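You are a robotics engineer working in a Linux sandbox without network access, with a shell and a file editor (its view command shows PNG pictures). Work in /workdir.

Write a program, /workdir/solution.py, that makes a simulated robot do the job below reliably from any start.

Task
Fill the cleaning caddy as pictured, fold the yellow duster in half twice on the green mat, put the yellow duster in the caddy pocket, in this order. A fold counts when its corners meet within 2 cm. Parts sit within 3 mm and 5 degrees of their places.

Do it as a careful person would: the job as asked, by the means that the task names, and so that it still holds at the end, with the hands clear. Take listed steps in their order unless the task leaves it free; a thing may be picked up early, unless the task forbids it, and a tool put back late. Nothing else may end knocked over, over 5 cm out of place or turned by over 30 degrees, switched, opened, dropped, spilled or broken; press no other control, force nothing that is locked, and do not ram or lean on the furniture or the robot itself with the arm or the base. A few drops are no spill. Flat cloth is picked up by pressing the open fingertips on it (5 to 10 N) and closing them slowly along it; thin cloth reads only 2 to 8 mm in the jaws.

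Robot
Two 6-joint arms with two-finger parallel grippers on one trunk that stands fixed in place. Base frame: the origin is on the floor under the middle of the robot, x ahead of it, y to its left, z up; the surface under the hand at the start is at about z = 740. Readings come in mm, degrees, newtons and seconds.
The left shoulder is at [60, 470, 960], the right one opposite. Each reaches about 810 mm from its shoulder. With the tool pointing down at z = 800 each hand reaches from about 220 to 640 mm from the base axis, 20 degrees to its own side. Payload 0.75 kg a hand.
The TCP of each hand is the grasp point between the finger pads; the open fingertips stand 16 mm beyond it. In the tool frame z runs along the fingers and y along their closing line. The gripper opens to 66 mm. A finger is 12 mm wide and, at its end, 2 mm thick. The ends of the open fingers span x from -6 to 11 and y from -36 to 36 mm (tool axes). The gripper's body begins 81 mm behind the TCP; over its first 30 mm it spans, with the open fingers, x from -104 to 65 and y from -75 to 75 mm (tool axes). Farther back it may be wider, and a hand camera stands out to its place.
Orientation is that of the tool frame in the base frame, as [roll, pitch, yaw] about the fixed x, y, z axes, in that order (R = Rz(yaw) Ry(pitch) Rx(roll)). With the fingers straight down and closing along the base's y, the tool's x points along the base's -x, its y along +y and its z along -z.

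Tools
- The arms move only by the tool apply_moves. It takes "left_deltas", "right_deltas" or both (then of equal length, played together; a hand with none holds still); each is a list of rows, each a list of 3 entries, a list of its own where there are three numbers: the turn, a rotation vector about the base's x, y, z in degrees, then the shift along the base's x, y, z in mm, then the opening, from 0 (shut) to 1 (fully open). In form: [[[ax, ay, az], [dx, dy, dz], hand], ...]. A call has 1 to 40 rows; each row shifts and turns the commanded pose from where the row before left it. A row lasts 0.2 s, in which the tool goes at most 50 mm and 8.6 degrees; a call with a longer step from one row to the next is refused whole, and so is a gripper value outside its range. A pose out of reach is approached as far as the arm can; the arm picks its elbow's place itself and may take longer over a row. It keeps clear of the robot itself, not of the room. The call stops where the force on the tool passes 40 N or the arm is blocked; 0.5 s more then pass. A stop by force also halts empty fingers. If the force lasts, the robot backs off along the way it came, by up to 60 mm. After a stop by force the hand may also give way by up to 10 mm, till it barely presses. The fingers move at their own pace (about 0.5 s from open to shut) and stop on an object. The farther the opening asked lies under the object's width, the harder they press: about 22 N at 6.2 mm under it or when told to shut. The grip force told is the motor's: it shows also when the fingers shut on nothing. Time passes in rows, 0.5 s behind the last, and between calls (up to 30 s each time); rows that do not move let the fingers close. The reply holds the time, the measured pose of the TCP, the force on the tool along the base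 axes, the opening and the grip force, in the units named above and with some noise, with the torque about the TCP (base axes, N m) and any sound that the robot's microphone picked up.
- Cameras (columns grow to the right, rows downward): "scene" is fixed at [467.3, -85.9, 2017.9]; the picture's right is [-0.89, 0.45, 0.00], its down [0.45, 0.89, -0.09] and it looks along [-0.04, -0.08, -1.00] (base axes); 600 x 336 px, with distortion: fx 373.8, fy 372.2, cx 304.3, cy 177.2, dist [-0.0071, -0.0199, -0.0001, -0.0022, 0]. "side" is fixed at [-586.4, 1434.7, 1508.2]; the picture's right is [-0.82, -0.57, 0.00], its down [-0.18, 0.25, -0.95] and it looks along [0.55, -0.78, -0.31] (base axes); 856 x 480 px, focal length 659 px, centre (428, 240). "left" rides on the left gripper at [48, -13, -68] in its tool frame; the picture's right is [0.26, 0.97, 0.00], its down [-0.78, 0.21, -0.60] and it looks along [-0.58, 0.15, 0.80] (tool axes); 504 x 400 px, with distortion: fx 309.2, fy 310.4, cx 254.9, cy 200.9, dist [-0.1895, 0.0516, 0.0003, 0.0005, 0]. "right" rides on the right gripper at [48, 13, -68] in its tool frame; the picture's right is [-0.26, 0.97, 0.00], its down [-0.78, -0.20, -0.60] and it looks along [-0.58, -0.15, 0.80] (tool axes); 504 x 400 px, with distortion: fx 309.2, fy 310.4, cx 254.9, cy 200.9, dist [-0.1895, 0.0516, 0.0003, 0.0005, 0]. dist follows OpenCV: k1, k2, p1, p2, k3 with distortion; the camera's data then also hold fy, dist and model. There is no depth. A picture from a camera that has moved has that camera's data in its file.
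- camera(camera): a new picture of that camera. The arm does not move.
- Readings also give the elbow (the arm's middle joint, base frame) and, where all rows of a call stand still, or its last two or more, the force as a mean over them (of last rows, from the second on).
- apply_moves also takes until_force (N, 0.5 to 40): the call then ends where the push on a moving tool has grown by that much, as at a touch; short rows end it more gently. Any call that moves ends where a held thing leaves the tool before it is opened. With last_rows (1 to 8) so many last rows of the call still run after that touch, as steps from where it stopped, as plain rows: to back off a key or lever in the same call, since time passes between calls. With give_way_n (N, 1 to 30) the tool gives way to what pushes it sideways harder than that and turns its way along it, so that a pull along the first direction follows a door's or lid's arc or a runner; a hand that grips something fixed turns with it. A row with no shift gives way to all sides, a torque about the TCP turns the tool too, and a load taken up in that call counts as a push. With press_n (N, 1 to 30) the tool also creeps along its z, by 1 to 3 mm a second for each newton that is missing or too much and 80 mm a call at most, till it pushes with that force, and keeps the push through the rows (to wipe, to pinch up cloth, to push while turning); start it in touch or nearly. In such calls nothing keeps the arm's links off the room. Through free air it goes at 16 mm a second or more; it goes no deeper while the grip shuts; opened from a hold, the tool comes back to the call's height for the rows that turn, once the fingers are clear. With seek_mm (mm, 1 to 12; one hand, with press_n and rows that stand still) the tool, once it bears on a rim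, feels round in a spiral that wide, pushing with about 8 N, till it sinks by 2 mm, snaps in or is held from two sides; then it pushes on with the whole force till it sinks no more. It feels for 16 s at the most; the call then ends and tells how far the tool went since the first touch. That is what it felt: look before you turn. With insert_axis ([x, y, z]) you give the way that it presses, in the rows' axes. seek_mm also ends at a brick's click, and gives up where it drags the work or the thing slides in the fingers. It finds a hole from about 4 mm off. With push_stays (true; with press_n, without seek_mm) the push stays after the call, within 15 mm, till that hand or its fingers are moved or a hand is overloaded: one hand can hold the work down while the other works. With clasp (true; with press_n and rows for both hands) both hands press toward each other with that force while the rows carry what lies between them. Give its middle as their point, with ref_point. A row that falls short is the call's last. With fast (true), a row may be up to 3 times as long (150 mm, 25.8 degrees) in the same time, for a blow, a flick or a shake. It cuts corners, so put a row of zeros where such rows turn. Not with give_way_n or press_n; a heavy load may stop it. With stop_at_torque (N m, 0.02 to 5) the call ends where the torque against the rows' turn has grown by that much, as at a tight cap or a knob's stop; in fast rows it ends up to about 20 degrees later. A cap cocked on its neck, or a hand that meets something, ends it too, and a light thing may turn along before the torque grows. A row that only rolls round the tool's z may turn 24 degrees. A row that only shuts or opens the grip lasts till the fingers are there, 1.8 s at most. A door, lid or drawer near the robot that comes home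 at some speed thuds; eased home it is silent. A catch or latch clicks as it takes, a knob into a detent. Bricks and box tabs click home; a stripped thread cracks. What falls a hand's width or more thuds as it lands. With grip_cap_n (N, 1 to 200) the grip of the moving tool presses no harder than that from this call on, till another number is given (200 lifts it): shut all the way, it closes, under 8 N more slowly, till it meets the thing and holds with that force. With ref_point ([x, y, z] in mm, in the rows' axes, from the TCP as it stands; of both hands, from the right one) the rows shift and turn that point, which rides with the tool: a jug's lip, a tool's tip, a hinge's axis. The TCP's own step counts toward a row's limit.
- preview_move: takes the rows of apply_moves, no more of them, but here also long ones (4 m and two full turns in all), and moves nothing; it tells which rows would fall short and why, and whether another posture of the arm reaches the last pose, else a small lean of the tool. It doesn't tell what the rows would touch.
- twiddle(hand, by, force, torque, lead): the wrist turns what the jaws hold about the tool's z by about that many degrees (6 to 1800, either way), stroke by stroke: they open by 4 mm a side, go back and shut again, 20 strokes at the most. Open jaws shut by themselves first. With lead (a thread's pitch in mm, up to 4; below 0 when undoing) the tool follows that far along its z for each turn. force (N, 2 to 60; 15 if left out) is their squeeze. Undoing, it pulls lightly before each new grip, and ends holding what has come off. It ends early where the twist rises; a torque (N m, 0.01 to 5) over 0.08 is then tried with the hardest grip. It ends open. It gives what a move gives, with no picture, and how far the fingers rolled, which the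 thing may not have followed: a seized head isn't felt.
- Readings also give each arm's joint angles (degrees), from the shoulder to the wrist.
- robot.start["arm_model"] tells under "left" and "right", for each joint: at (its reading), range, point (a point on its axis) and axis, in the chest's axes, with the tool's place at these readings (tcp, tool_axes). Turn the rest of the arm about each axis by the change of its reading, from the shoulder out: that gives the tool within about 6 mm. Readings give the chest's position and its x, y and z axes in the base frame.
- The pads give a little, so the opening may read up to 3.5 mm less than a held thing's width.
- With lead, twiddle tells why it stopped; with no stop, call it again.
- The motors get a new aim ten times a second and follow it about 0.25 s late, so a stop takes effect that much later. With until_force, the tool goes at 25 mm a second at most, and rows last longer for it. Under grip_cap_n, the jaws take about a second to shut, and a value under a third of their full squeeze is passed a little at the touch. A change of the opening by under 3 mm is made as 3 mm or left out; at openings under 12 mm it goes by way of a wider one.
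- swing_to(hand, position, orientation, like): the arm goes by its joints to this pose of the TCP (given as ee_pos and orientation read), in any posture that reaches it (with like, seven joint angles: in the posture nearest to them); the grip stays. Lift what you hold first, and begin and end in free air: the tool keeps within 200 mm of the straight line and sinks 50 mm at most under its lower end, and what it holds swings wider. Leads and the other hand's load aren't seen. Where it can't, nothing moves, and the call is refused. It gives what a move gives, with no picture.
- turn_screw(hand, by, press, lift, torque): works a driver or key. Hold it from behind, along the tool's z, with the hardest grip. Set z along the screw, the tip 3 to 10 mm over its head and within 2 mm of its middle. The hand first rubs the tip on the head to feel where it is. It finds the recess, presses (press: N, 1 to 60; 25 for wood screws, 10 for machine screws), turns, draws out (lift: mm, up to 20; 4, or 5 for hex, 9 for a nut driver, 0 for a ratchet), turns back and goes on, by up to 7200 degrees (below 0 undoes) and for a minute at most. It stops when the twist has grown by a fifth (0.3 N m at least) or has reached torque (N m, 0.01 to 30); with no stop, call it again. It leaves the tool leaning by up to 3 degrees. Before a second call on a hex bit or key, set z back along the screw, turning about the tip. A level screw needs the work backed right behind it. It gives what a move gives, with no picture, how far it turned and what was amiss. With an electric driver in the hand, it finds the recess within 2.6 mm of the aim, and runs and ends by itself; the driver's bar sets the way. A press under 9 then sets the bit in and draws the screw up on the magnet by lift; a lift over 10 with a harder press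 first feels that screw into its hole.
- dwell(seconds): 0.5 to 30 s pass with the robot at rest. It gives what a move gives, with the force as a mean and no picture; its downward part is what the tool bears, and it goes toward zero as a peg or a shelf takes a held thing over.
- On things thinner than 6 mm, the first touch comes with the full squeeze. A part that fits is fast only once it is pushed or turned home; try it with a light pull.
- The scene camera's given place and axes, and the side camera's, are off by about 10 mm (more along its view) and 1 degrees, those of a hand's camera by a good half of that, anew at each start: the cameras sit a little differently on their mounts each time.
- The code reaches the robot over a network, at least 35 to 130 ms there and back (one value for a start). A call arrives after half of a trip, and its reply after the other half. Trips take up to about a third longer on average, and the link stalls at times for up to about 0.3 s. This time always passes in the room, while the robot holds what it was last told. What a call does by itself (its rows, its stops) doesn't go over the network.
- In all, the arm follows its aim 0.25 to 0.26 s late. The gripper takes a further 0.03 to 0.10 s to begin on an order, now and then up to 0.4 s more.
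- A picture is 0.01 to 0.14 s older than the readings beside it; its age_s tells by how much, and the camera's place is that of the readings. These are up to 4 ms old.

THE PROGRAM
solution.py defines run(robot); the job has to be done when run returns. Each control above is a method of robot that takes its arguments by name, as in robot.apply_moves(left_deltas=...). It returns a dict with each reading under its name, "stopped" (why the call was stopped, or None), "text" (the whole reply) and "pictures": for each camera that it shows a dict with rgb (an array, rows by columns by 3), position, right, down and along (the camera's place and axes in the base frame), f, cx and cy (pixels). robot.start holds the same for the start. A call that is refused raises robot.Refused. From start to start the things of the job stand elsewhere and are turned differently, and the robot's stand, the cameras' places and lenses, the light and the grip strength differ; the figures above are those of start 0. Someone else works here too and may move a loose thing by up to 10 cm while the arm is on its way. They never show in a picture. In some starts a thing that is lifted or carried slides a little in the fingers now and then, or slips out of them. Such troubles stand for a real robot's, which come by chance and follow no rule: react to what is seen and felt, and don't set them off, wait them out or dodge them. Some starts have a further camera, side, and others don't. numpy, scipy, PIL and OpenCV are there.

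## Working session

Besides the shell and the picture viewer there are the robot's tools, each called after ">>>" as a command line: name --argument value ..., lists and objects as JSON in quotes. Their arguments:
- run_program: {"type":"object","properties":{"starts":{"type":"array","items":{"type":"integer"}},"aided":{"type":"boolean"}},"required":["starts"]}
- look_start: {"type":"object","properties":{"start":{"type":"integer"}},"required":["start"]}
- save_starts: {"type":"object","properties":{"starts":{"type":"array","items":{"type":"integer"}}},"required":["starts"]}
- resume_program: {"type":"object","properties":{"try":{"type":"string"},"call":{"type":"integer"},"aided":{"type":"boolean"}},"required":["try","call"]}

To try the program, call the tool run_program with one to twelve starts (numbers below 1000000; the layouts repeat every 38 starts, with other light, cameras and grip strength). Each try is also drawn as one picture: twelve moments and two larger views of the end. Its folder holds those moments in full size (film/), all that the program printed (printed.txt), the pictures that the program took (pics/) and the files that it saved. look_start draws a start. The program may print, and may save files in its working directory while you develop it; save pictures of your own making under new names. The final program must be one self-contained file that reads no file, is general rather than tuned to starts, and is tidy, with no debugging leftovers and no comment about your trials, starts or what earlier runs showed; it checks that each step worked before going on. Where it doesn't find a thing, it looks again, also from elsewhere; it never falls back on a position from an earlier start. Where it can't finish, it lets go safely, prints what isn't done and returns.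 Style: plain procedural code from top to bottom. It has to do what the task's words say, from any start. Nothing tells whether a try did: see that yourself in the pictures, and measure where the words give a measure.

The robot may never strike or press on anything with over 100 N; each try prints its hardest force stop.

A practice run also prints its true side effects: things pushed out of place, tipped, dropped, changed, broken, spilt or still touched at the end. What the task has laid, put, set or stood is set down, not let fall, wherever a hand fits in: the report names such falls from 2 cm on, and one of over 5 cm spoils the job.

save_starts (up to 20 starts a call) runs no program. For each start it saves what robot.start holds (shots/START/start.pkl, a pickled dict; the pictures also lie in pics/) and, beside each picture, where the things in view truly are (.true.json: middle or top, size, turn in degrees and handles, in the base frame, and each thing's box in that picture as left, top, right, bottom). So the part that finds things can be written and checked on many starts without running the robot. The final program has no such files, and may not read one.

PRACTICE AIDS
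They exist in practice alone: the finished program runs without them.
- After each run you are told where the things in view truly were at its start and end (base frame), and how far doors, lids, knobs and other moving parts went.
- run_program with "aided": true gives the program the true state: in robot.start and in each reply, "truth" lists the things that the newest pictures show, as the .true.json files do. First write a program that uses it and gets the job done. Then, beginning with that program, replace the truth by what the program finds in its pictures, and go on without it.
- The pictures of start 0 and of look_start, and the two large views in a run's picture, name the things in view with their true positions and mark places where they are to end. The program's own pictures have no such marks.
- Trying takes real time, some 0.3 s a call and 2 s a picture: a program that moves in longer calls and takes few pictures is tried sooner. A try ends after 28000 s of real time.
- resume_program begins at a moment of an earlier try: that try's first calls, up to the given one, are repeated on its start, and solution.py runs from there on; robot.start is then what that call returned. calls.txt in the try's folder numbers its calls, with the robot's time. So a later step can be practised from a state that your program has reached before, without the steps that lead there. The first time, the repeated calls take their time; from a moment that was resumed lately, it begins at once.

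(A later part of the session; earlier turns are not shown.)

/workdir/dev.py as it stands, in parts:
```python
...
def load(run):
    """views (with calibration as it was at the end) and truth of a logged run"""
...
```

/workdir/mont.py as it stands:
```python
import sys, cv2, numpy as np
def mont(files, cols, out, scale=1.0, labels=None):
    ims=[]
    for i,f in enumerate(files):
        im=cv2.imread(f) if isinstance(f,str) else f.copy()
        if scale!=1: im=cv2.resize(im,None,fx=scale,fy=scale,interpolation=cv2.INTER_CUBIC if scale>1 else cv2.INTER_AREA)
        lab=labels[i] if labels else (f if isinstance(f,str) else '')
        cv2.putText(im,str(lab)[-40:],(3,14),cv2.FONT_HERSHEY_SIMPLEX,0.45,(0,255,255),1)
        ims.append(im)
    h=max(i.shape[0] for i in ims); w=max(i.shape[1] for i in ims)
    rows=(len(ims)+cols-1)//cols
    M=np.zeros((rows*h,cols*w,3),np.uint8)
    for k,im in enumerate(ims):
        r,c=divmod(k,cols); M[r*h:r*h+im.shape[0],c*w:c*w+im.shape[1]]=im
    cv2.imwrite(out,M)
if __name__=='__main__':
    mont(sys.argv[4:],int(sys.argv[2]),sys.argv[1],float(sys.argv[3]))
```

>>> run_program --starts '[25,63,101,139,6,44,82,120,24,62,100,138]' --aided true

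```text
start 25: the program ran to its end; ended at 141 s after 48 calls; force stops 0; side effects: none; picture: runs/021_start25/film.png
truly, at the start (base frame, mm): cleaning caddy middle [457.0, -351.0, 753.0], turned -86.0 degrees; contact spray can middle [427.0, 279.0, 792.0], turned 131.0 degrees; key polish bottle middle [557.0, 435.0, 788.0], turned 116.0 degrees; swab tube middle [473.0, 352.0, 782.0], turned -149.0 degrees; key brush middle [659.0, 313.0, 786.0], turned -10.0 degrees; head cleaner bottle middle [732.0, 371.0, 775.0], turned -66.0 degrees; fader grease pot middle [599.0, 293.0, 763.0], turned -95.0 degrees; dust blower middle [498.0, 279.0, 794.0], turned -48.0 degrees; cleaning cassette box middle [350.0, 383.0, 773.0], turned -75.0 degrees; screen wipes pack middle [316.0, 279.0, 770.0], turned -15.0 degrees; yellow duster middle [448.0, -10.0, 743.0], its own corners [[298.0, 131.0, 743.0], [306.0, -150.0, 744.0], [590.0, -146.0, 743.0], [581.0, 135.0, 743.0]], 100% lying open; green mat top [460.0, 15.0, 742.0], turned -90.0 degrees; caddy pocket top [384.0, -356.0, 746.0], turned -86.0 degrees; orange patch lead middle [455.0, 562.0, 742.0]; purple patch lead middle [545.0, 562.0, 742.0]; caddy leaflet middle [744.0, 15.0, 873.0], turned -90.0 degrees
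truly, at the end (base frame, mm): cleaning caddy middle [457.0, -351.0, 753.0], turned -86.0 degrees; contact spray can middle [427.0, 279.0, 792.0], turned 131.0 degrees; key polish bottle middle [557.0, 435.0, 788.0], turned 116.0 degrees; swab tube middle [473.0, 352.0, 782.0], turned -149.0 degrees; key brush middle [659.0, 313.0, 786.0], turned -10.0 degrees; head cleaner bottle middle [732.0, 371.0, 775.0], turned -66.0 degrees; fader grease pot middle [599.0, 293.0, 763.0], turned -95.0 degrees; dust blower middle [498.0, 279.0, 794.0], turned -48.0 degrees; cleaning cassette box middle [350.0, 383.0, 773.0], turned -75.0 degrees; screen wipes pack middle [316.0, 279.0, 770.0], turned -15.0 degrees; yellow duster middle [360.0, -305.0, 759.0], its own corners [[408.0, -168.0, 744.0], [372.0, -242.0, 742.0], [391.0, -312.0, 747.0], [425.0, -272.0, 751.0]], 37% lying open; green mat top [460.0, 15.0, 742.0], turned -90.0 degrees; caddy pocket top [384.0, -356.0, 746.0], turned -86.0 degrees; yellow patch lead middle [365.0, 637.0, 742.0]; yellow patch plug middle [343.0, 734.0, 745.0], turned -177.0 degrees; yellow patch plug middle [387.0, 734.0, 745.0], turned -176.0 degrees

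start 63: the program ran to its end; ended at 153 s after 51 calls; force stops 0; side effects: none; picture: runs/021_start63/film.png
truly, at the start (base frame, mm): cleaning caddy middle [457.0, -351.0, 753.0], turned -86.0 degrees; contact spray can middle [427.0, 279.0, 792.0], turned 131.0 degrees; key polish bottle middle [557.0, 435.0, 788.0], turned 116.0 degrees; swab tube middle [473.0, 352.0, 782.0], turned -149.0 degrees; key brush middle [659.0, 313.0, 786.0], turned -10.0 degrees; head cleaner bottle middle [732.0, 371.0, 775.0], turned -66.0 degrees; fader grease pot middle [599.0, 292.0, 763.0], turned -95.0 degrees; dust blower middle [498.0, 278.0, 794.0], turned -48.0 degrees; cleaning cassette box middle [350.0, 383.0, 773.0], turned -75.0 degrees; screen wipes pack middle [316.0, 279.0, 770.0], turned -15.0 degrees; yellow duster middle [448.0, -10.0, 743.0], its own corners [[298.0, 131.0, 743.0], [306.0, -150.0, 744.0], [590.0, -146.0, 743.0], [581.0, 135.0, 743.0]], 100% lying open; green mat top [460.0, 15.0, 742.0], turned -90.0 degrees; caddy pocket top [384.0, -356.0, 746.0], turned -86.0 degrees; caddy leaflet middle [744.0, 15.0, 873.0], turned -90.0 degrees
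truly, at the end (base frame, mm): cleaning caddy middle [457.0, -351.0, 753.0], turned -86.0 degrees; contact spray can middle [427.0, 279.0, 792.0], turned 131.0 degrees; key polish bottle middle [557.0, 435.0, 788.0], turned 116.0 degrees; swab tube middle [473.0, 352.0, 782.0], turned -149.0 degrees; key brush middle [659.0, 313.0, 786.0], turned -10.0 degrees; head cleaner bottle middle [732.0, 371.0, 775.0], turned -66.0 degrees; fader grease pot middle [599.0, 292.0, 763.0], turned -95.0 degrees; dust blower middle [498.0, 278.0, 794.0], turned -48.0 degrees; cleaning cassette box middle [350.0, 383.0, 773.0], turned -75.0 degrees; screen wipes pack middle [316.0, 279.0, 770.0], turned -15.0 degrees; yellow duster middle [375.0, -295.0, 758.0], its own corners [[405.0, -138.0, 743.0], [438.0, -204.0, 741.0], [442.0, -369.0, 747.0], [445.0, -391.0, 747.0]], 34% lying open; green mat top [460.0, 15.0, 742.0], turned -90.0 degrees; caddy pocket top [384.0, -356.0, 746.0], turned -86.0 degrees; yellow patch lead middle [365.0, 637.0, 742.0]; orange patch plug middle [433.0, 659.0, 745.0], turned -177.0 degrees; orange patch lead middle [455.0, 562.0, 742.0]

start 101: the program ran to its end; ended at 139 s after 45 calls; force stops 0; side effects: none; picture: runs/021_start101/film.png
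truly, at the start (base frame, mm): cleaning caddy middle [457.0, -351.0, 753.0], turned -86.0 degrees; contact spray can middle [427.0, 279.0, 792.0], turned 131.0 degrees; key polish bottle middle [557.0, 435.0, 788.0], turned 116.0 degrees; swab tube middle [473.0, 352.0, 782.0], turned -149.0 degrees; key brush middle [659.0, 313.0, 786.0], turned -10.0 degrees; head cleaner bottle middle [732.0, 371.0, 775.0], turned -66.0 degrees; fader grease pot middle [599.0, 292.0, 763.0], turned -95.0 degrees; dust blower middle [498.0, 278.0, 794.0], turned -48.0 degrees; cleaning cassette box middle [350.0, 383.0, 773.0], turned -75.0 degrees; screen wipes pack middle [316.0, 279.0, 770.0], turned -15.0 degrees; yellow duster middle [448.0, -10.0, 743.0], its own corners [[298.0, 131.0, 743.0], [306.0, -150.0, 744.0], [590.0, -146.0, 743.0], [581.0, 135.0, 743.0]], 100% lying open; green mat top [460.0, 15.0, 742.0], turned -90.0 degrees; caddy pocket top [384.0, -356.0, 746.0], turned -86.0 degrees; orange patch lead middle [455.0, 562.0, 742.0]; purple patch lead middle [545.0, 562.0, 742.0]; caddy leaflet middle [744.0, 15.0, 873.0], turned -90.0 degrees
truly, at the end (base frame, mm): cleaning caddy middle [457.0, -351.0, 753.0], turned -86.0 degrees; contact spray can middle [427.0, 279.0, 792.0], turned 131.0 degrees; key polish bottle middle [557.0, 435.0, 788.0], turned 116.0 degrees; swab tube middle [473.0, 352.0, 782.0], turned -149.0 degrees; key brush middle [659.0, 313.0, 786.0], turned -10.0 degrees; head cleaner bottle middle [732.0, 371.0, 775.0], turned -66.0 degrees; fader grease pot middle [599.0, 292.0, 763.0], turned -95.0 degrees; dust blower middle [498.0, 278.0, 794.0], turned -48.0 degrees; cleaning cassette box middle [350.0, 383.0, 773.0], turned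 -75.0 degrees; screen wipes pack middle [316.0, 279.0, 770.0], turned -15.0 degrees; yellow duster middle [381.0, -353.0, 753.0], its own corners [[449.0, -276.0, 747.0], [414.0, -315.0, 747.0], [428.0, -331.0, 747.0], [451.0, -283.0, 751.0]], 28% lying open; green mat top [460.0, 15.0, 742.0], turned -90.0 degrees; caddy pocket top [384.0, -356.0, 746.0], turned -86.0 degrees; yellow patch lead middle [365.0, 637.0, 742.0]; orange patch lead middle [455.0, 562.0, 742.0]; orange patch plug middle [477.0, 659.0, 745.0], turned -176.0 degrees

start 139: the program ran to its end; ended at 81 s after 27 calls; force stops 0; side effects: care cloth is still touched; picture: runs/021_start139/film.png
truly, at the start (base frame, mm): cleaning caddy middle [457.0, -351.0, 753.0], turned -86.0 degrees; contact spray can middle [427.0, 279.0, 792.0], turned 131.0 degrees; key polish bottle middle [557.0, 435.0, 788.0], turned 116.0 degrees; swab tube middle [473.0, 352.0, 782.0], turned -149.0 degrees; key brush middle [659.0, 313.0, 786.0], turned -10.0 degrees; head cleaner bottle middle [732.0, 371.0, 775.0], turned -66.0 degrees; fader grease pot middle [599.0, 292.0, 763.0], turned -95.0 degrees; dust blower middle [498.0, 278.0, 794.0], turned -48.0 degrees; cleaning cassette box middle [350.0, 383.0, 773.0], turned -75.0 degrees; screen wipes pack middle [316.0, 279.0, 770.0], turned -15.0 degrees; yellow duster middle [448.0, -10.0, 743.0], its own corners [[298.0, 131.0, 743.0], [306.0, -150.0, 744.0], [590.0, -146.0, 743.0], [581.0, 135.0, 743.0]], 100% lying open; green mat top [460.0, 15.0, 742.0], turned -90.0 degrees; caddy pocket top [384.0, -356.0, 746.0], turned -86.0 degrees; yellow patch plug middle [343.0, 734.0, 745.0], turned -177.0 degrees; yellow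 patch plug middle [387.0, 734.0, 745.0], turned -176.0 degrees; yellow patch lead middle [365.0, 637.0, 742.0]
truly, at the end (base frame, mm): cleaning caddy middle [457.0, -351.0, 753.0], turned -86.0 degrees; contact spray can middle [427.0, 279.0, 792.0], turned 131.0 degrees; key polish bottle middle [557.0, 435.0, 788.0], turned 116.0 degrees; swab tube middle [473.0, 352.0, 782.0], turned -149.0 degrees; key brush middle [659.0, 313.0, 786.0], turned -10.0 degrees; head cleaner bottle middle [732.0, 371.0, 775.0], turned -66.0 degrees; fader grease pot middle [599.0, 292.0, 763.0], turned -95.0 degrees; dust blower middle [498.0, 278.0, 794.0], turned -48.0 degrees; cleaning cassette box middle [350.0, 383.0, 773.0], turned -75.0 degrees; screen wipes pack middle [316.0, 279.0, 770.0], turned -15.0 degrees; yellow duster middle [422.0, -7.0, 745.0], its own corners [[483.0, 135.0, 743.0], [487.0, -140.0, 743.0], [495.0, -135.0, 745.0], [483.0, 133.0, 745.0]], 51% lying open; green mat top [460.0, 15.0, 742.0], turned -90.0 degrees; caddy pocket top [384.0, -356.0, 746.0], turned -86.0 degrees; yellow patch lead middle [365.0, 637.0, 742.0]; yellow patch plug middle [343.0, 734.0, 745.0], turned -177.0 degrees; caddy leaflet middle [744.0, 15.0, 873.0], turned -90.0 degrees
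, {hand: aims[hand][6:] for hand in tools}, {hand: openings[6:] / FULL_OPENING for hand in tools})
    ~~~~^^^^^^^^^^^^^^^^^^^^^^^^^^^^^^^^^^^^^^^^^^^^^^^^^^^^^^^^^^^^^^^^^^^^^^^^^^^^^^^^^^^^^^^^^^^^^^^^^^^^^^
  File "solution.py", line 254, in play
    raise Trouble(reason)
<run_path>.Trouble: stopped in row 5 (right hand): the held thing left the tool; the commanded pose is now the measured one

start 6: the program ran to its end; ended at 135 s after 49 calls; force stops 0; side effects: none; picture: runs/021_start6/film.png
truly, at the start (base frame, mm): cleaning caddy middle [464.0, -347.0, 753.0], turned -80.0 degrees; contact spray can middle [631.0, 370.0, 792.0], turned 12.0 degrees; key polish bottle middle [752.0, 305.0, 788.0], turned -61.0 degrees; swab tube middle [378.0, 331.0, 782.0], turned -53.0 degrees; key brush middle [497.0, 314.0, 786.0], turned -1.0 degrees; head cleaner bottle middle [391.0, 260.0, 775.0], turned -114.0 degrees; fader grease pot middle [303.0, 300.0, 763.0], turned 80.0 degrees; dust blower middle [585.0, 444.0, 794.0], turned -179.0 degrees; cleaning cassette box middle [437.0, 412.0, 773.0], turned -73.0 degrees; screen wipes pack middle [563.0, 325.0, 770.0], turned 84.0 degrees; yellow duster middle [449.0, 23.0, 743.0], its own corners [[302.0, 168.0, 743.0], [304.0, -113.0, 744.0], [587.0, -116.0, 743.0], [586.0, 165.0, 743.0]], 100% lying open; green mat top [460.0, 15.0, 742.0], turned -90.0 degrees; caddy pocket top [392.0, -359.0, 746.0], turned -80.0 degrees; yellow patch plug middle [343.0, 734.0, 745.0], turned -177.0 degrees; yellow patch plug middle [387.0, 734.0, 745.0], turned -176.0 degrees; yellow patch lead middle [365.0, 637.0, 742.0]
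truly, at the end (base frame, mm): cleaning caddy middle [464.0, -347.0, 753.0], turned -80.0 degrees; contact spray can middle [631.0, 370.0, 792.0], turned 12.0 degrees; key polish bottle middle [752.0, 305.0, 788.0], turned -61.0 degrees; swab tube middle [378.0, 331.0, 782.0], turned -53.0 degrees; key brush middle [497.0, 314.0, 786.0], turned -1.0 degrees; head cleaner bottle middle [391.0, 260.0, 775.0], turned -114.0 degrees; fader grease pot middle [303.0, 300.0, 763.0], turned 80.0 degrees; dust blower middle [585.0, 444.0, 794.0], turned -179.0 degrees; cleaning cassette box middle [437.0, 412.0, 773.0], turned -73.0 degrees; screen wipes pack middle [563.0, 325.0, 770.0], turned 84.0 degrees; yellow duster middle [389.0, -322.0, 760.0], its own corners [[410.0, -180.0, 741.0], [392.0, -417.0, 759.0], [459.0, -295.0, 751.0], [449.0, -288.0, 751.0]], 31% lying open; green mat top [460.0, 15.0, 742.0], turned -90.0 degrees; caddy pocket top [392.0, -359.0, 746.0], turned -80.0 degrees; yellow patch lead middle [365.0, 637.0, 742.0]; yellow patch plug middle [343.0, 734.0, 745.0], turned -177.0 degrees; yellow patch plug middle [387.0, 734.0, 745.0], turned -176.0 degrees

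start 44: the program ran to its end; ended at 73 s after 25 calls; force stops 0; side effects: care cloth is still touched; picture: runs/021_start44/film.png
truly, at the start (base frame, mm): cleaning caddy middle [464.0, -347.0, 753.0], turned -80.0 degrees; contact spray can middle [631.0, 370.0, 792.0], turned 12.0 degrees; key polish bottle middle [752.0, 305.0, 788.0], turned -61.0 degrees; swab tube middle [378.0, 331.0, 782.0], turned -53.0 degrees; key brush middle [497.0, 314.0, 786.0], turned -1.0 degrees; head cleaner bottle middle [391.0, 260.0, 775.0], turned -114.0 degrees; fader grease pot middle [303.0, 300.0, 763.0], turned 80.0 degrees; dust blower middle [585.0, 444.0, 794.0], turned -179.0 degrees; cleaning cassette box middle [437.0, 412.0, 773.0], turned -73.0 degrees; screen wipes pack middle [563.0, 325.0, 770.0], turned 84.0 degrees; yellow duster middle [449.0, 23.0, 743.0], its own corners [[302.0, 168.0, 743.0], [304.0, -113.0, 744.0], [587.0, -116.0, 743.0], [586.0, 165.0, 743.0]], 100% lying open; green mat top [460.0, 15.0, 742.0], turned -90.0 degrees; caddy pocket top [392.0, -359.0, 746.0], turned -80.0 degrees
truly, at the end (base frame, mm): cleaning caddy middle [464.0, -347.0, 753.0], turned -80.0 degrees; contact spray can middle [631.0, 370.0, 792.0], turned 12.0 degrees; key polish bottle middle [752.0, 305.0, 788.0], turned -61.0 degrees; swab tube middle [378.0, 331.0, 782.0], turned -53.0 degrees; key brush middle [497.0, 314.0, 786.0], turned -1.0 degrees; head cleaner bottle middle [391.0, 260.0, 775.0], turned -114.0 degrees; fader grease pot middle [303.0, 300.0, 763.0], turned 80.0 degrees; dust blower middle [585.0, 444.0, 794.0], turned -179.0 degrees; cleaning cassette box middle [437.0, 412.0, 773.0], turned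 -73.0 degrees; screen wipes pack middle [563.0, 325.0, 770.0], turned 84.0 degrees; yellow duster middle [427.0, 25.0, 746.0], its own corners [[493.0, 154.0, 743.0], [494.0, -95.0, 743.0], [498.0, -97.0, 744.0], [492.0, 150.0, 745.0]], 47% lying open; green mat top [460.0, 15.0, 742.0], turned -90.0 degrees; caddy pocket top [392.0, -359.0, 746.0], turned -80.0 degrees; yellow patch lead middle [365.0, 637.0, 742.0]; yellow patch plug middle [343.0, 734.0, 745.0], turned -177.0 degrees; caddy leaflet middle [744.0, 15.0, 873.0], turned -90.0 degrees
, {hand: aims[hand][6:] for hand in tools}, {hand: openings[6:] / FULL_OPENING for hand in tools})
    ~~~~^^^^^^^^^^^^^^^^^^^^^^^^^^^^^^^^^^^^^^^^^^^^^^^^^^^^^^^^^^^^^^^^^^^^^^^^^^^^^^^^^^^^^^^^^^^^^^^^^^^^^^
  File "solution.py", line 254, in play
    raise Trouble(reason)
<run_path>.Trouble: stopped in row 5 (right hand): the held thing left the tool; the commanded pose is now the measured one

start 82: the program ran to its end; ended at 146 s after 54 calls; force stops 0; side effects: none; picture: runs/021_start82/film.png
truly, at the start (base frame, mm): cleaning caddy middle [464.0, -347.0, 753.0], turned -80.0 degrees; contact spray can middle [631.0, 370.0, 792.0], turned 12.0 degrees; key polish bottle middle [752.0, 305.0, 788.0], turned -61.0 degrees; swab tube middle [378.0, 331.0, 782.0], turned -53.0 degrees; key brush middle [497.0, 314.0, 786.0], turned -1.0 degrees; head cleaner bottle middle [391.0, 260.0, 775.0], turned -114.0 degrees; fader grease pot middle [303.0, 299.0, 763.0], turned 80.0 degrees; dust blower middle [585.0, 443.0, 794.0], turned -179.0 degrees; cleaning cassette box middle [438.0, 412.0, 773.0], turned -73.0 degrees; screen wipes pack middle [563.0, 325.0, 770.0], turned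 84.0 degrees; yellow duster middle [449.0, 23.0, 743.0], its own corners [[302.0, 168.0, 743.0], [304.0, -113.0, 744.0], [587.0, -116.0, 743.0], [586.0, 164.0, 743.0]], 100% lying open; green mat top [460.0, 15.0, 742.0], turned -90.0 degrees; caddy pocket top [392.0, -360.0, 746.0], turned -80.0 degrees; caddy leaflet middle [744.0, 15.0, 873.0], turned -90.0 degrees
truly, at the end (base frame, mm): cleaning caddy middle [464.0, -347.0, 753.0], turned -80.0 degrees; contact spray can middle [631.0, 370.0, 792.0], turned 12.0 degrees; key polish bottle middle [752.0, 305.0, 788.0], turned -61.0 degrees; swab tube middle [378.0, 331.0, 782.0], turned -53.0 degrees; key brush middle [497.0, 314.0, 786.0], turned -1.0 degrees; head cleaner bottle middle [391.0, 260.0, 775.0], turned -114.0 degrees; fader grease pot middle [303.0, 299.0, 763.0], turned 80.0 degrees; dust blower middle [585.0, 443.0, 794.0], turned -179.0 degrees; cleaning cassette box middle [438.0, 412.0, 773.0], turned -73.0 degrees; screen wipes pack middle [563.0, 325.0, 770.0], turned 84.0 degrees; yellow duster middle [389.0, -354.0, 753.0], its own corners [[425.0, -264.0, 747.0], [434.0, -275.0, 748.0], [459.0, -301.0, 747.0], [413.0, -278.0, 755.0]], 28% lying open; green mat top [460.0, 15.0, 742.0], turned -90.0 degrees; caddy pocket top [392.0, -360.0, 746.0], turned -80.0 degrees; yellow patch lead middle [365.0, 637.0, 742.0]; yellow patch plug middle [343.0, 734.0, 745.0], turned -177.0 degrees; yellow patch plug middle [387.0, 734.0, 745.0], turned -176.0 degrees

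start 120: the program ran to its end; ended at 151 s after 51 calls; force stops 0; side effects: none; picture: runs/021_start120/film.png
truly, at the start (base frame, mm): cleaning caddy middle [464.0, -347.0, 753.0], turned -80.0 degrees; contact spray can middle [631.0, 370.0, 792.0], turned 12.0 degrees; key polish bottle middle [752.0, 305.0, 788.0], turned -61.0 degrees; swab tube middle [378.0, 331.0, 782.0], turned -53.0 degrees; key brush middle [497.0, 314.0, 786.0], turned -1.0 degrees; head cleaner bottle middle [391.0, 260.0, 775.0], turned -114.0 degrees; fader grease pot middle [303.0, 299.0, 763.0], turned 80.0 degrees; dust blower middle [585.0, 443.0, 794.0], turned -179.0 degrees; cleaning cassette box middle [438.0, 412.0, 773.0], turned -73.0 degrees; screen wipes pack middle [563.0, 325.0, 770.0], turned 84.0 degrees; yellow duster middle [449.0, 23.0, 743.0], its own corners [[302.0, 168.0, 743.0], [304.0, -113.0, 744.0], [587.0, -116.0, 743.0], [586.0, 164.0, 743.0]], 100% lying open; green mat top [460.0, 15.0, 742.0], turned -90.0 degrees; caddy pocket top [392.0, -360.0, 746.0], turned -80.0 degrees; yellow patch plug middle [343.0, 734.0, 745.0], turned -177.0 degrees; yellow patch plug middle [387.0, 734.0, 745.0], turned -176.0 degrees; yellow patch lead middle [365.0, 637.0, 742.0]
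truly, at the end (base frame, mm): cleaning caddy middle [464.0, -347.0, 753.0], turned -80.0 degrees; contact spray can middle [631.0, 370.0, 792.0], turned 12.0 degrees; key polish bottle middle [752.0, 305.0, 788.0], turned -61.0 degrees; swab tube middle [378.0, 331.0, 782.0], turned -53.0 degrees; key brush middle [497.0, 314.0, 786.0], turned -1.0 degrees; head cleaner bottle middle [391.0, 260.0, 775.0], turned -114.0 degrees; fader grease pot middle [303.0, 299.0, 763.0], turned 80.0 degrees; dust blower middle [585.0, 443.0, 794.0], turned -179.0 degrees; cleaning cassette box middle [438.0, 412.0, 773.0], turned -73.0 degrees; screen wipes pack middle [563.0, 325.0, 770.0], turned 84.0 degrees; yellow duster middle [401.0, -373.0, 759.0], its own corners [[450.0, -255.0, 747.0], [401.0, -393.0, 747.0], [473.0, -358.0, 747.0], [481.0, -342.0, 750.0]], 30% lying open; green mat top [460.0, 15.0, 742.0], turned -90.0 degrees; caddy pocket top [392.0, -360.0, 746.0], turned -80.0 degrees; yellow patch lead middle [365.0, 637.0, 742.0]; yellow patch plug middle [343.0, 734.0, 745.0], turned -177.0 degrees; yellow patch plug middle [387.0, 734.0, 745.0], turned -176.0 degrees

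start 24: the program ran to its end; ended at 138 s after 52 calls; force stops 0; side effects: none; picture: runs/021_start24/film.png
truly, at the start (base frame, mm): cleaning caddy middle [533.0, -518.0, 753.0], turned -92.0 degrees; contact spray can middle [695.0, 291.0, 792.0], turned 4.0 degrees; key polish bottle middle [628.0, 195.0, 788.0], turned 156.0 degrees; swab tube middle [468.0, 201.0, 782.0], turned -130.0 degrees; key brush middle [349.0, 369.0, 786.0], turned -141.0 degrees; head cleaner bottle middle [567.0, 247.0, 775.0], turned 18.0 degrees; fader grease pot middle [524.0, 349.0, 763.0], turned 174.0 degrees; dust blower middle [386.0, 174.0, 794.0], turned 65.0 degrees; cleaning cassette box middle [334.0, 254.0, 773.0], turned -90.0 degrees; screen wipes pack middle [310.0, 158.0, 770.0], turned 12.0 degrees; yellow duster middle [457.0, -100.0, 743.0], its own corners [[298.0, 31.0, 743.0], [324.0, -249.0, 744.0], [607.0, -227.0, 743.0], [581.0, 53.0, 743.0]], 100% lying open; green mat top [460.0, -85.0, 742.0], turned -90.0 degrees; caddy pocket top [460.0, -515.0, 746.0], turned -92.0 degrees; yellow patch plug middle [343.0, 634.0, 745.0], turned -177.0 degrees; yellow patch plug middle [387.0, 634.0, 745.0], turned -176.0 degrees; modular synth middle [490.0, 805.0, 772.0], turned -90.0 degrees
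truly, at the end (base frame, mm): cleaning caddy middle [533.0, -518.0, 753.0], turned -92.0 degrees; contact spray can middle [695.0, 291.0, 792.0], turned 4.0 degrees; key polish bottle middle [628.0, 195.0, 788.0], turned 156.0 degrees; swab tube middle [468.0, 201.0, 782.0], turned -130.0 degrees; key brush middle [349.0, 369.0, 786.0], turned -141.0 degrees; head cleaner bottle middle [567.0, 247.0, 775.0], turned 18.0 degrees; fader grease pot middle [524.0, 349.0, 763.0], turned 174.0 degrees; dust blower middle [386.0, 174.0, 794.0], turned 65.0 degrees; cleaning cassette box middle [334.0, 254.0, 773.0], turned -90.0 degrees; screen wipes pack middle [310.0, 158.0, 770.0], turned 12.0 degrees; yellow duster middle [454.0, -438.0, 757.0], its own corners [[462.0, -292.0, 741.0], [421.0, -413.0, 741.0], [542.0, -455.0, 747.0], [550.0, -449.0, 748.0]], 38% lying open; green mat top [460.0, -85.0, 742.0], turned -90.0 degrees; caddy pocket top [460.0, -515.0, 746.0], turned -92.0 degrees; yellow patch plug middle [343.0, 634.0, 745.0], turned -177.0 degrees; yellow patch plug middle [387.0, 634.0, 745.0], turned -176.0 degrees; yellow patch lead middle [365.0, 537.0, 742.0]

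start 62: the program ran to its end; ended at 134 s after 45 calls; force stops 0; side effects: none; picture: runs/021_start62/film.png
truly, at the start (base frame, mm): cleaning caddy middle [533.0, -518.0, 753.0], turned -92.0 degrees; contact spray can middle [695.0, 291.0, 792.0], turned 4.0 degrees; key polish bottle middle [628.0, 195.0, 788.0], turned 156.0 degrees; swab tube middle [468.0, 201.0, 782.0], turned -130.0 degrees; key brush middle [349.0, 369.0, 786.0], turned -141.0 degrees; head cleaner bottle middle [567.0, 247.0, 775.0], turned 18.0 degrees; fader grease pot middle [524.0, 349.0, 763.0], turned 174.0 degrees; dust blower middle [386.0, 174.0, 794.0], turned 65.0 degrees; cleaning cassette box middle [334.0, 254.0, 773.0], turned -90.0 degrees; screen wipes pack middle [310.0, 158.0, 770.0], turned 12.0 degrees; yellow duster middle [457.0, -100.0, 743.0], its own corners [[298.0, 31.0, 743.0], [324.0, -249.0, 744.0], [607.0, -227.0, 743.0], [581.0, 53.0, 743.0]], 100% lying open; green mat top [460.0, -85.0, 742.0], turned -90.0 degrees; caddy pocket top [460.0, -515.0, 746.0], turned -92.0 degrees; caddy leaflet middle [743.0, -65.0, 873.0], turned -88.0 degrees
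truly, at the end (base frame, mm): cleaning caddy middle [533.0, -518.0, 753.0], turned -92.0 degrees; contact spray can middle [695.0, 291.0, 792.0], turned 4.0 degrees; key polish bottle middle [628.0, 195.0, 788.0], turned 156.0 degrees; swab tube middle [468.0, 201.0, 782.0], turned -130.0 degrees; key brush middle [349.0, 369.0, 786.0], turned -141.0 degrees; head cleaner bottle middle [567.0, 247.0, 775.0], turned 18.0 degrees; fader grease pot middle [524.0, 349.0, 763.0], turned 174.0 degrees; dust blower middle [386.0, 174.0, 794.0], turned 65.0 degrees; cleaning cassette box middle [334.0, 254.0, 773.0], turned -90.0 degrees; screen wipes pack middle [310.0, 158.0, 770.0], turned 12.0 degrees; yellow duster middle [458.0, -498.0, 753.0], its own corners [[533.0, -437.0, 748.0], [516.0, -427.0, 752.0], [528.0, -431.0, 747.0], [515.0, -430.0, 754.0]], 26% lying open; green mat top [460.0, -85.0, 742.0], turned -90.0 degrees; caddy pocket top [460.0, -515.0, 746.0], turned -92.0 degrees; yellow patch plug middle [343.0, 634.0, 745.0], turned -177.0 degrees; yellow patch plug middle [387.0, 634.0, 745.0], turned -176.0 degrees; yellow patch lead middle [365.0, 537.0, 742.0]

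start 100: the program ran to its end; ended at 144 s after 48 calls; force stops 0; side effects: none; picture: runs/021_start100/film.png
truly, at the start (base frame, mm): cleaning caddy middle [533.0, -518.0, 753.0], turned -92.0 degrees; contact spray can middle [695.0, 291.0, 792.0], turned 4.0 degrees; key polish bottle middle [628.0, 195.0, 788.0], turned 156.0 degrees; swab tube middle [468.0, 201.0, 782.0], turned -130.0 degrees; key brush middle [349.0, 369.0, 786.0], turned -141.0 degrees; head cleaner bottle middle [567.0, 247.0, 775.0], turned 18.0 degrees; fader grease pot middle [524.0, 349.0, 763.0], turned 174.0 degrees; dust blower middle [386.0, 174.0, 794.0], turned 65.0 degrees; cleaning cassette box middle [334.0, 254.0, 773.0], turned -90.0 degrees; screen wipes pack middle [310.0, 158.0, 770.0], turned 12.0 degrees; yellow duster middle [457.0, -100.0, 743.0], its own corners [[298.0, 31.0, 743.0], [324.0, -249.0, 744.0], [607.0, -227.0, 743.0], [581.0, 53.0, 743.0]], 100% lying open; green mat top [460.0, -85.0, 742.0], turned -90.0 degrees; caddy pocket top [460.0, -515.0, 746.0], turned -92.0 degrees
truly, at the end (base frame, mm): cleaning caddy middle [533.0, -518.0, 753.0], turned -92.0 degrees; contact spray can middle [695.0, 291.0, 792.0], turned 4.0 degrees; key polish bottle middle [628.0, 195.0, 788.0], turned 156.0 degrees; swab tube middle [468.0, 201.0, 782.0], turned -130.0 degrees; key brush middle [349.0, 369.0, 786.0], turned -141.0 degrees; head cleaner bottle middle [567.0, 247.0, 775.0], turned 18.0 degrees; fader grease pot middle [524.0, 349.0, 763.0], turned 174.0 degrees; dust blower middle [386.0, 174.0, 794.0], turned 65.0 degrees; cleaning cassette box middle [334.0, 254.0, 773.0], turned -90.0 degrees; screen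 wipes pack middle [310.0, 158.0, 770.0], turned 12.0 degrees; yellow duster middle [454.0, -506.0, 759.0], its own corners [[532.0, -436.0, 748.0], [520.0, -450.0, 747.0], [526.0, -496.0, 747.0], [520.0, -445.0, 751.0]], 25% lying open; green mat top [460.0, -85.0, 742.0], turned -90.0 degrees; caddy pocket top [460.0, -515.0, 746.0], turned -92.0 degrees; yellow patch plug middle [343.0, 634.0, 745.0], turned -177.0 degrees; yellow patch plug middle [387.0, 634.0, 745.0], turned -176.0 degrees; yellow patch lead middle [365.0, 537.0, 742.0]

start 138: the program ran to its end; ended at 138 s after 48 calls; force stops 0; side effects: none; picture: runs/021_start138/film.png
truly, at the start (base frame, mm): cleaning caddy middle [533.0, -518.0, 753.0], turned -92.0 degrees; contact spray can middle [695.0, 291.0, 792.0], turned 4.0 degrees; key polish bottle middle [628.0, 195.0, 788.0], turned 156.0 degrees; swab tube middle [468.0, 201.0, 782.0], turned -130.0 degrees; key brush middle [349.0, 369.0, 786.0], turned -141.0 degrees; head cleaner bottle middle [567.0, 247.0, 775.0], turned 18.0 degrees; fader grease pot middle [524.0, 349.0, 763.0], turned 174.0 degrees; dust blower middle [386.0, 174.0, 794.0], turned 65.0 degrees; cleaning cassette box middle [334.0, 254.0, 773.0], turned -90.0 degrees; screen wipes pack middle [310.0, 158.0, 770.0], turned 12.0 degrees; yellow duster middle [457.0, -100.0, 743.0], its own corners [[298.0, 31.0, 743.0], [324.0, -249.0, 744.0], [607.0, -227.0, 743.0], [581.0, 53.0, 743.0]], 100% lying open; green mat top [460.0, -85.0, 742.0], turned -90.0 degrees; caddy pocket top [460.0, -515.0, 746.0], turned -92.0 degrees; caddy leaflet middle [743.0, -65.0, 873.0], turned -88.0 degrees
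truly, at the end (base frame, mm): cleaning caddy middle [533.0, -518.0, 753.0], turned -92.0 degrees; contact spray can middle [695.0, 291.0, 792.0], turned 4.0 degrees; key polish bottle middle [628.0, 195.0, 788.0], turned 156.0 degrees; swab tube middle [468.0, 201.0, 782.0], turned -130.0 degrees; key brush middle [349.0, 369.0, 786.0], turned -141.0 degrees; head cleaner bottle middle [567.0, 247.0, 775.0], turned 18.0 degrees; fader grease pot middle [524.0, 349.0, 763.0], turned 174.0 degrees; dust blower middle [386.0, 174.0, 794.0], turned 65.0 degrees; cleaning cassette box middle [334.0, 254.0, 773.0], turned -90.0 degrees; screen wipes pack middle [310.0, 158.0, 770.0], turned 12.0 degrees; yellow duster middle [459.0, -500.0, 756.0], its own corners [[531.0, -441.0, 768.0], [527.0, -467.0, 748.0], [530.0, -445.0, 747.0], [524.0, -452.0, 769.0]], 22% lying open; green mat top [460.0, -85.0, 742.0], turned -90.0 degrees; caddy pocket top [460.0, -515.0, 746.0], turned -92.0 degrees; yellow patch plug middle [343.0, 634.0, 745.0], turned -177.0 degrees; yellow patch lead middle [365.0, 537.0, 742.0]; orange patch plug middle [433.0, 559.0, 745.0], turned -177.0 degrees
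```

```bash
cd /workdir; for s in 25 63 101 139 6 44 82 120 24 62 100 138; do echo "== $s $(grep -h 'second' runs/021_start$s/say.txt | cut -d' ' -f3-)"; grep -E 'closed2|hang2|RESULT2' runs/021_start$s/say.txt | cut -d' ' -f3- | cut -c1-170; done
```

```text
== 25 second 70 40 12
closed2 (485 137 743) (493 -134 743) (499 -123 744) (482 127 745) top 773 open 0.48 r(425 -6 743) g1.9 F3
hang2 (481 155 743) (422 -73 743) (476 43 764) (470 77 752) top 898 open 0.23 r(420 77 886) g1.9 F-0
RESULT2 [ -56. -221.    0.] [ -17. -141.    2.] [-17. -82.   1.] max 228 top 785.0
== 63 second 70 56 12
closed2 (483 125 743) (494 -123 743) (497 -121 744) (483 119 745) top 780 open 0.44 r(424 -4 743) g8.5 F5
hang2 (481 128 743) (430 -56 743) (487 33 766) (470 90 752) top 894 open 0.21 r(422 77 874) g7.8 F1
RESULT2 [   2. -186.    0.] [  55. -103.    0.] [  70. -105.    1.] max 186 top 784.0
== 101 second 90 40 12
closed2 (509 119 743) (504 -118 743) (508 -115 745) (508 112 745) top 776 open 0.46 r(444 -2 744) g5.3 F6
hang2 (517 77 783) (505 76 781) (504 73 783) (519 98 795) top 921 open 0.13 r(442 90 896) g3.0 F1
RESULT2 [-20.  -1.   1.] [-22.  -9.   0.] [-2. -5.  3.] max 24 top 768.0
== 139 second 70 32 12
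== 6 second 70 40 15
closed2 (488 163 743) (487 -107 743) (494 -95 743) (494 145 744) top 767 open 0.49 r(424 23 744) g2.0 F6
hang2 (463 174 743) (487 -71 743) (480 70 759) (484 83 758) top 899 open 0.24 r(425 77 888) g2.0 F1
RESULT2 [  95. -238.   10.] [  96. -104.    0.] [ 94. -86.   0.] max 256 top 774.0
== 44 second 70 56 15
== 82 second 90 56 12
closed2 (506 143 743) (506 -90 743) (515 -77 744) (509 129 745) top 786 open 0.46 r(445 23 743) g3.0 F4
hang2 (507 110 769) (500 109 769) (514 73 784) (516 109 793) top 913 open 0.10 r(444 83 888) g2.6 F-2
RESULT2 [-7. -5. -1.] [ 10. -32.  -1.] [  1. -15.   4.] max 34 top 774.0
== 120 second 50 40 12
closed2 (484 165 743) (479 -114 743) (482 -110 744) (481 156 745) top 760 open 0.49 r(407 18 743) g2.1 F1
hang2 (448 139 743) (410 -6 743) (471 63 767) (458 105 757) top 911 open 0.17 r(407 84 898) g1.9 F-3
RESULT2 [   6. -148.    0.] [  76. -110.    0.] [ 78. -72.   0.] max 148 top 775.0
== 24 second 70 40 10
closed2 (475 50 743) (497 -220 743) (508 -204 743) (473 40 745) top 772 open 0.49 r(427 -95 744) g4.2 F6
hang2 (470 57 743) (388 -161 743) (487 -59 771) (477 -1 757) top 900 open 0.25 r(421 -26 888) g1.8 F-2
RESULT2 [ -46. -191.    0.] [  60. -124.    0.] [ 62. -77.   0.] max 196 top 784.0
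== 62 second 70 48 12
closed2 (478 36 743) (497 -208 743) (504 -208 744) (476 32 745) top 778 open 0.44 r(428 -93 744) g6.3 F7
hang2 (486 -15 756) (487 -23 760) (492 -28 766) (478 -2 764) top 901 open 0.10 r(421 -26 883) g3.0 F-0
RESULT2 [-4. -5. -1.] [  3. -39.  -1.] [-6.  1.  2.] max 41 top 772.0
== 100 second 90 40 15
closed2 (467 45 743) (502 -205 743) (508 -201 744) (468 35 745) top 791 open 0.44 r(444 -90 744) g2.2 F5
hang2 (501 22 782) (495 -5 775) (499 -7 782) (486 16 785) top 915 open 0.10 r(438 -16 897) g2.0 F-1
RESULT2 [-12.  -6.   1.] [ -3. -21.   0.] [-21.  -9.   6.] max 24 top 774.0
== 138 second 70 48 10
closed2 (478 37 743) (501 -209 743) (505 -209 745) (476 31 745) top 779 open 0.45 r(429 -93 743) g3.4 F4
hang2 (478 -22 750) (480 -29 756) (485 -36 760) (468 -3 760) top 897 open 0.09 r(422 -27 883) g3.4 F-2
RESULT2 [  2. -11.   1.] [  9. -17.  -1.] [-7. -8.  3.] max 19 top 773.0
```

```bash
cd /workdir; python3 - <<'EOF'
from dev import *
ims=[];lab=[]
for s in (101,82,62,100,138):
    L=[e for e in pickle.load(open(f'runs/021_start{s}/log.pkl','rb')) if e['call']=='camera' and e['kw']['camera']=='right']
    for e in L[:3]:
        ims.append(e['reply']['pictures']['right']['rgb'][...,::-1].copy()); lab.append(f"{s} {e['n']}")
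mont(ims,3,'v/a.png',.8,lab)
EOF
```

```text
(no output)
```

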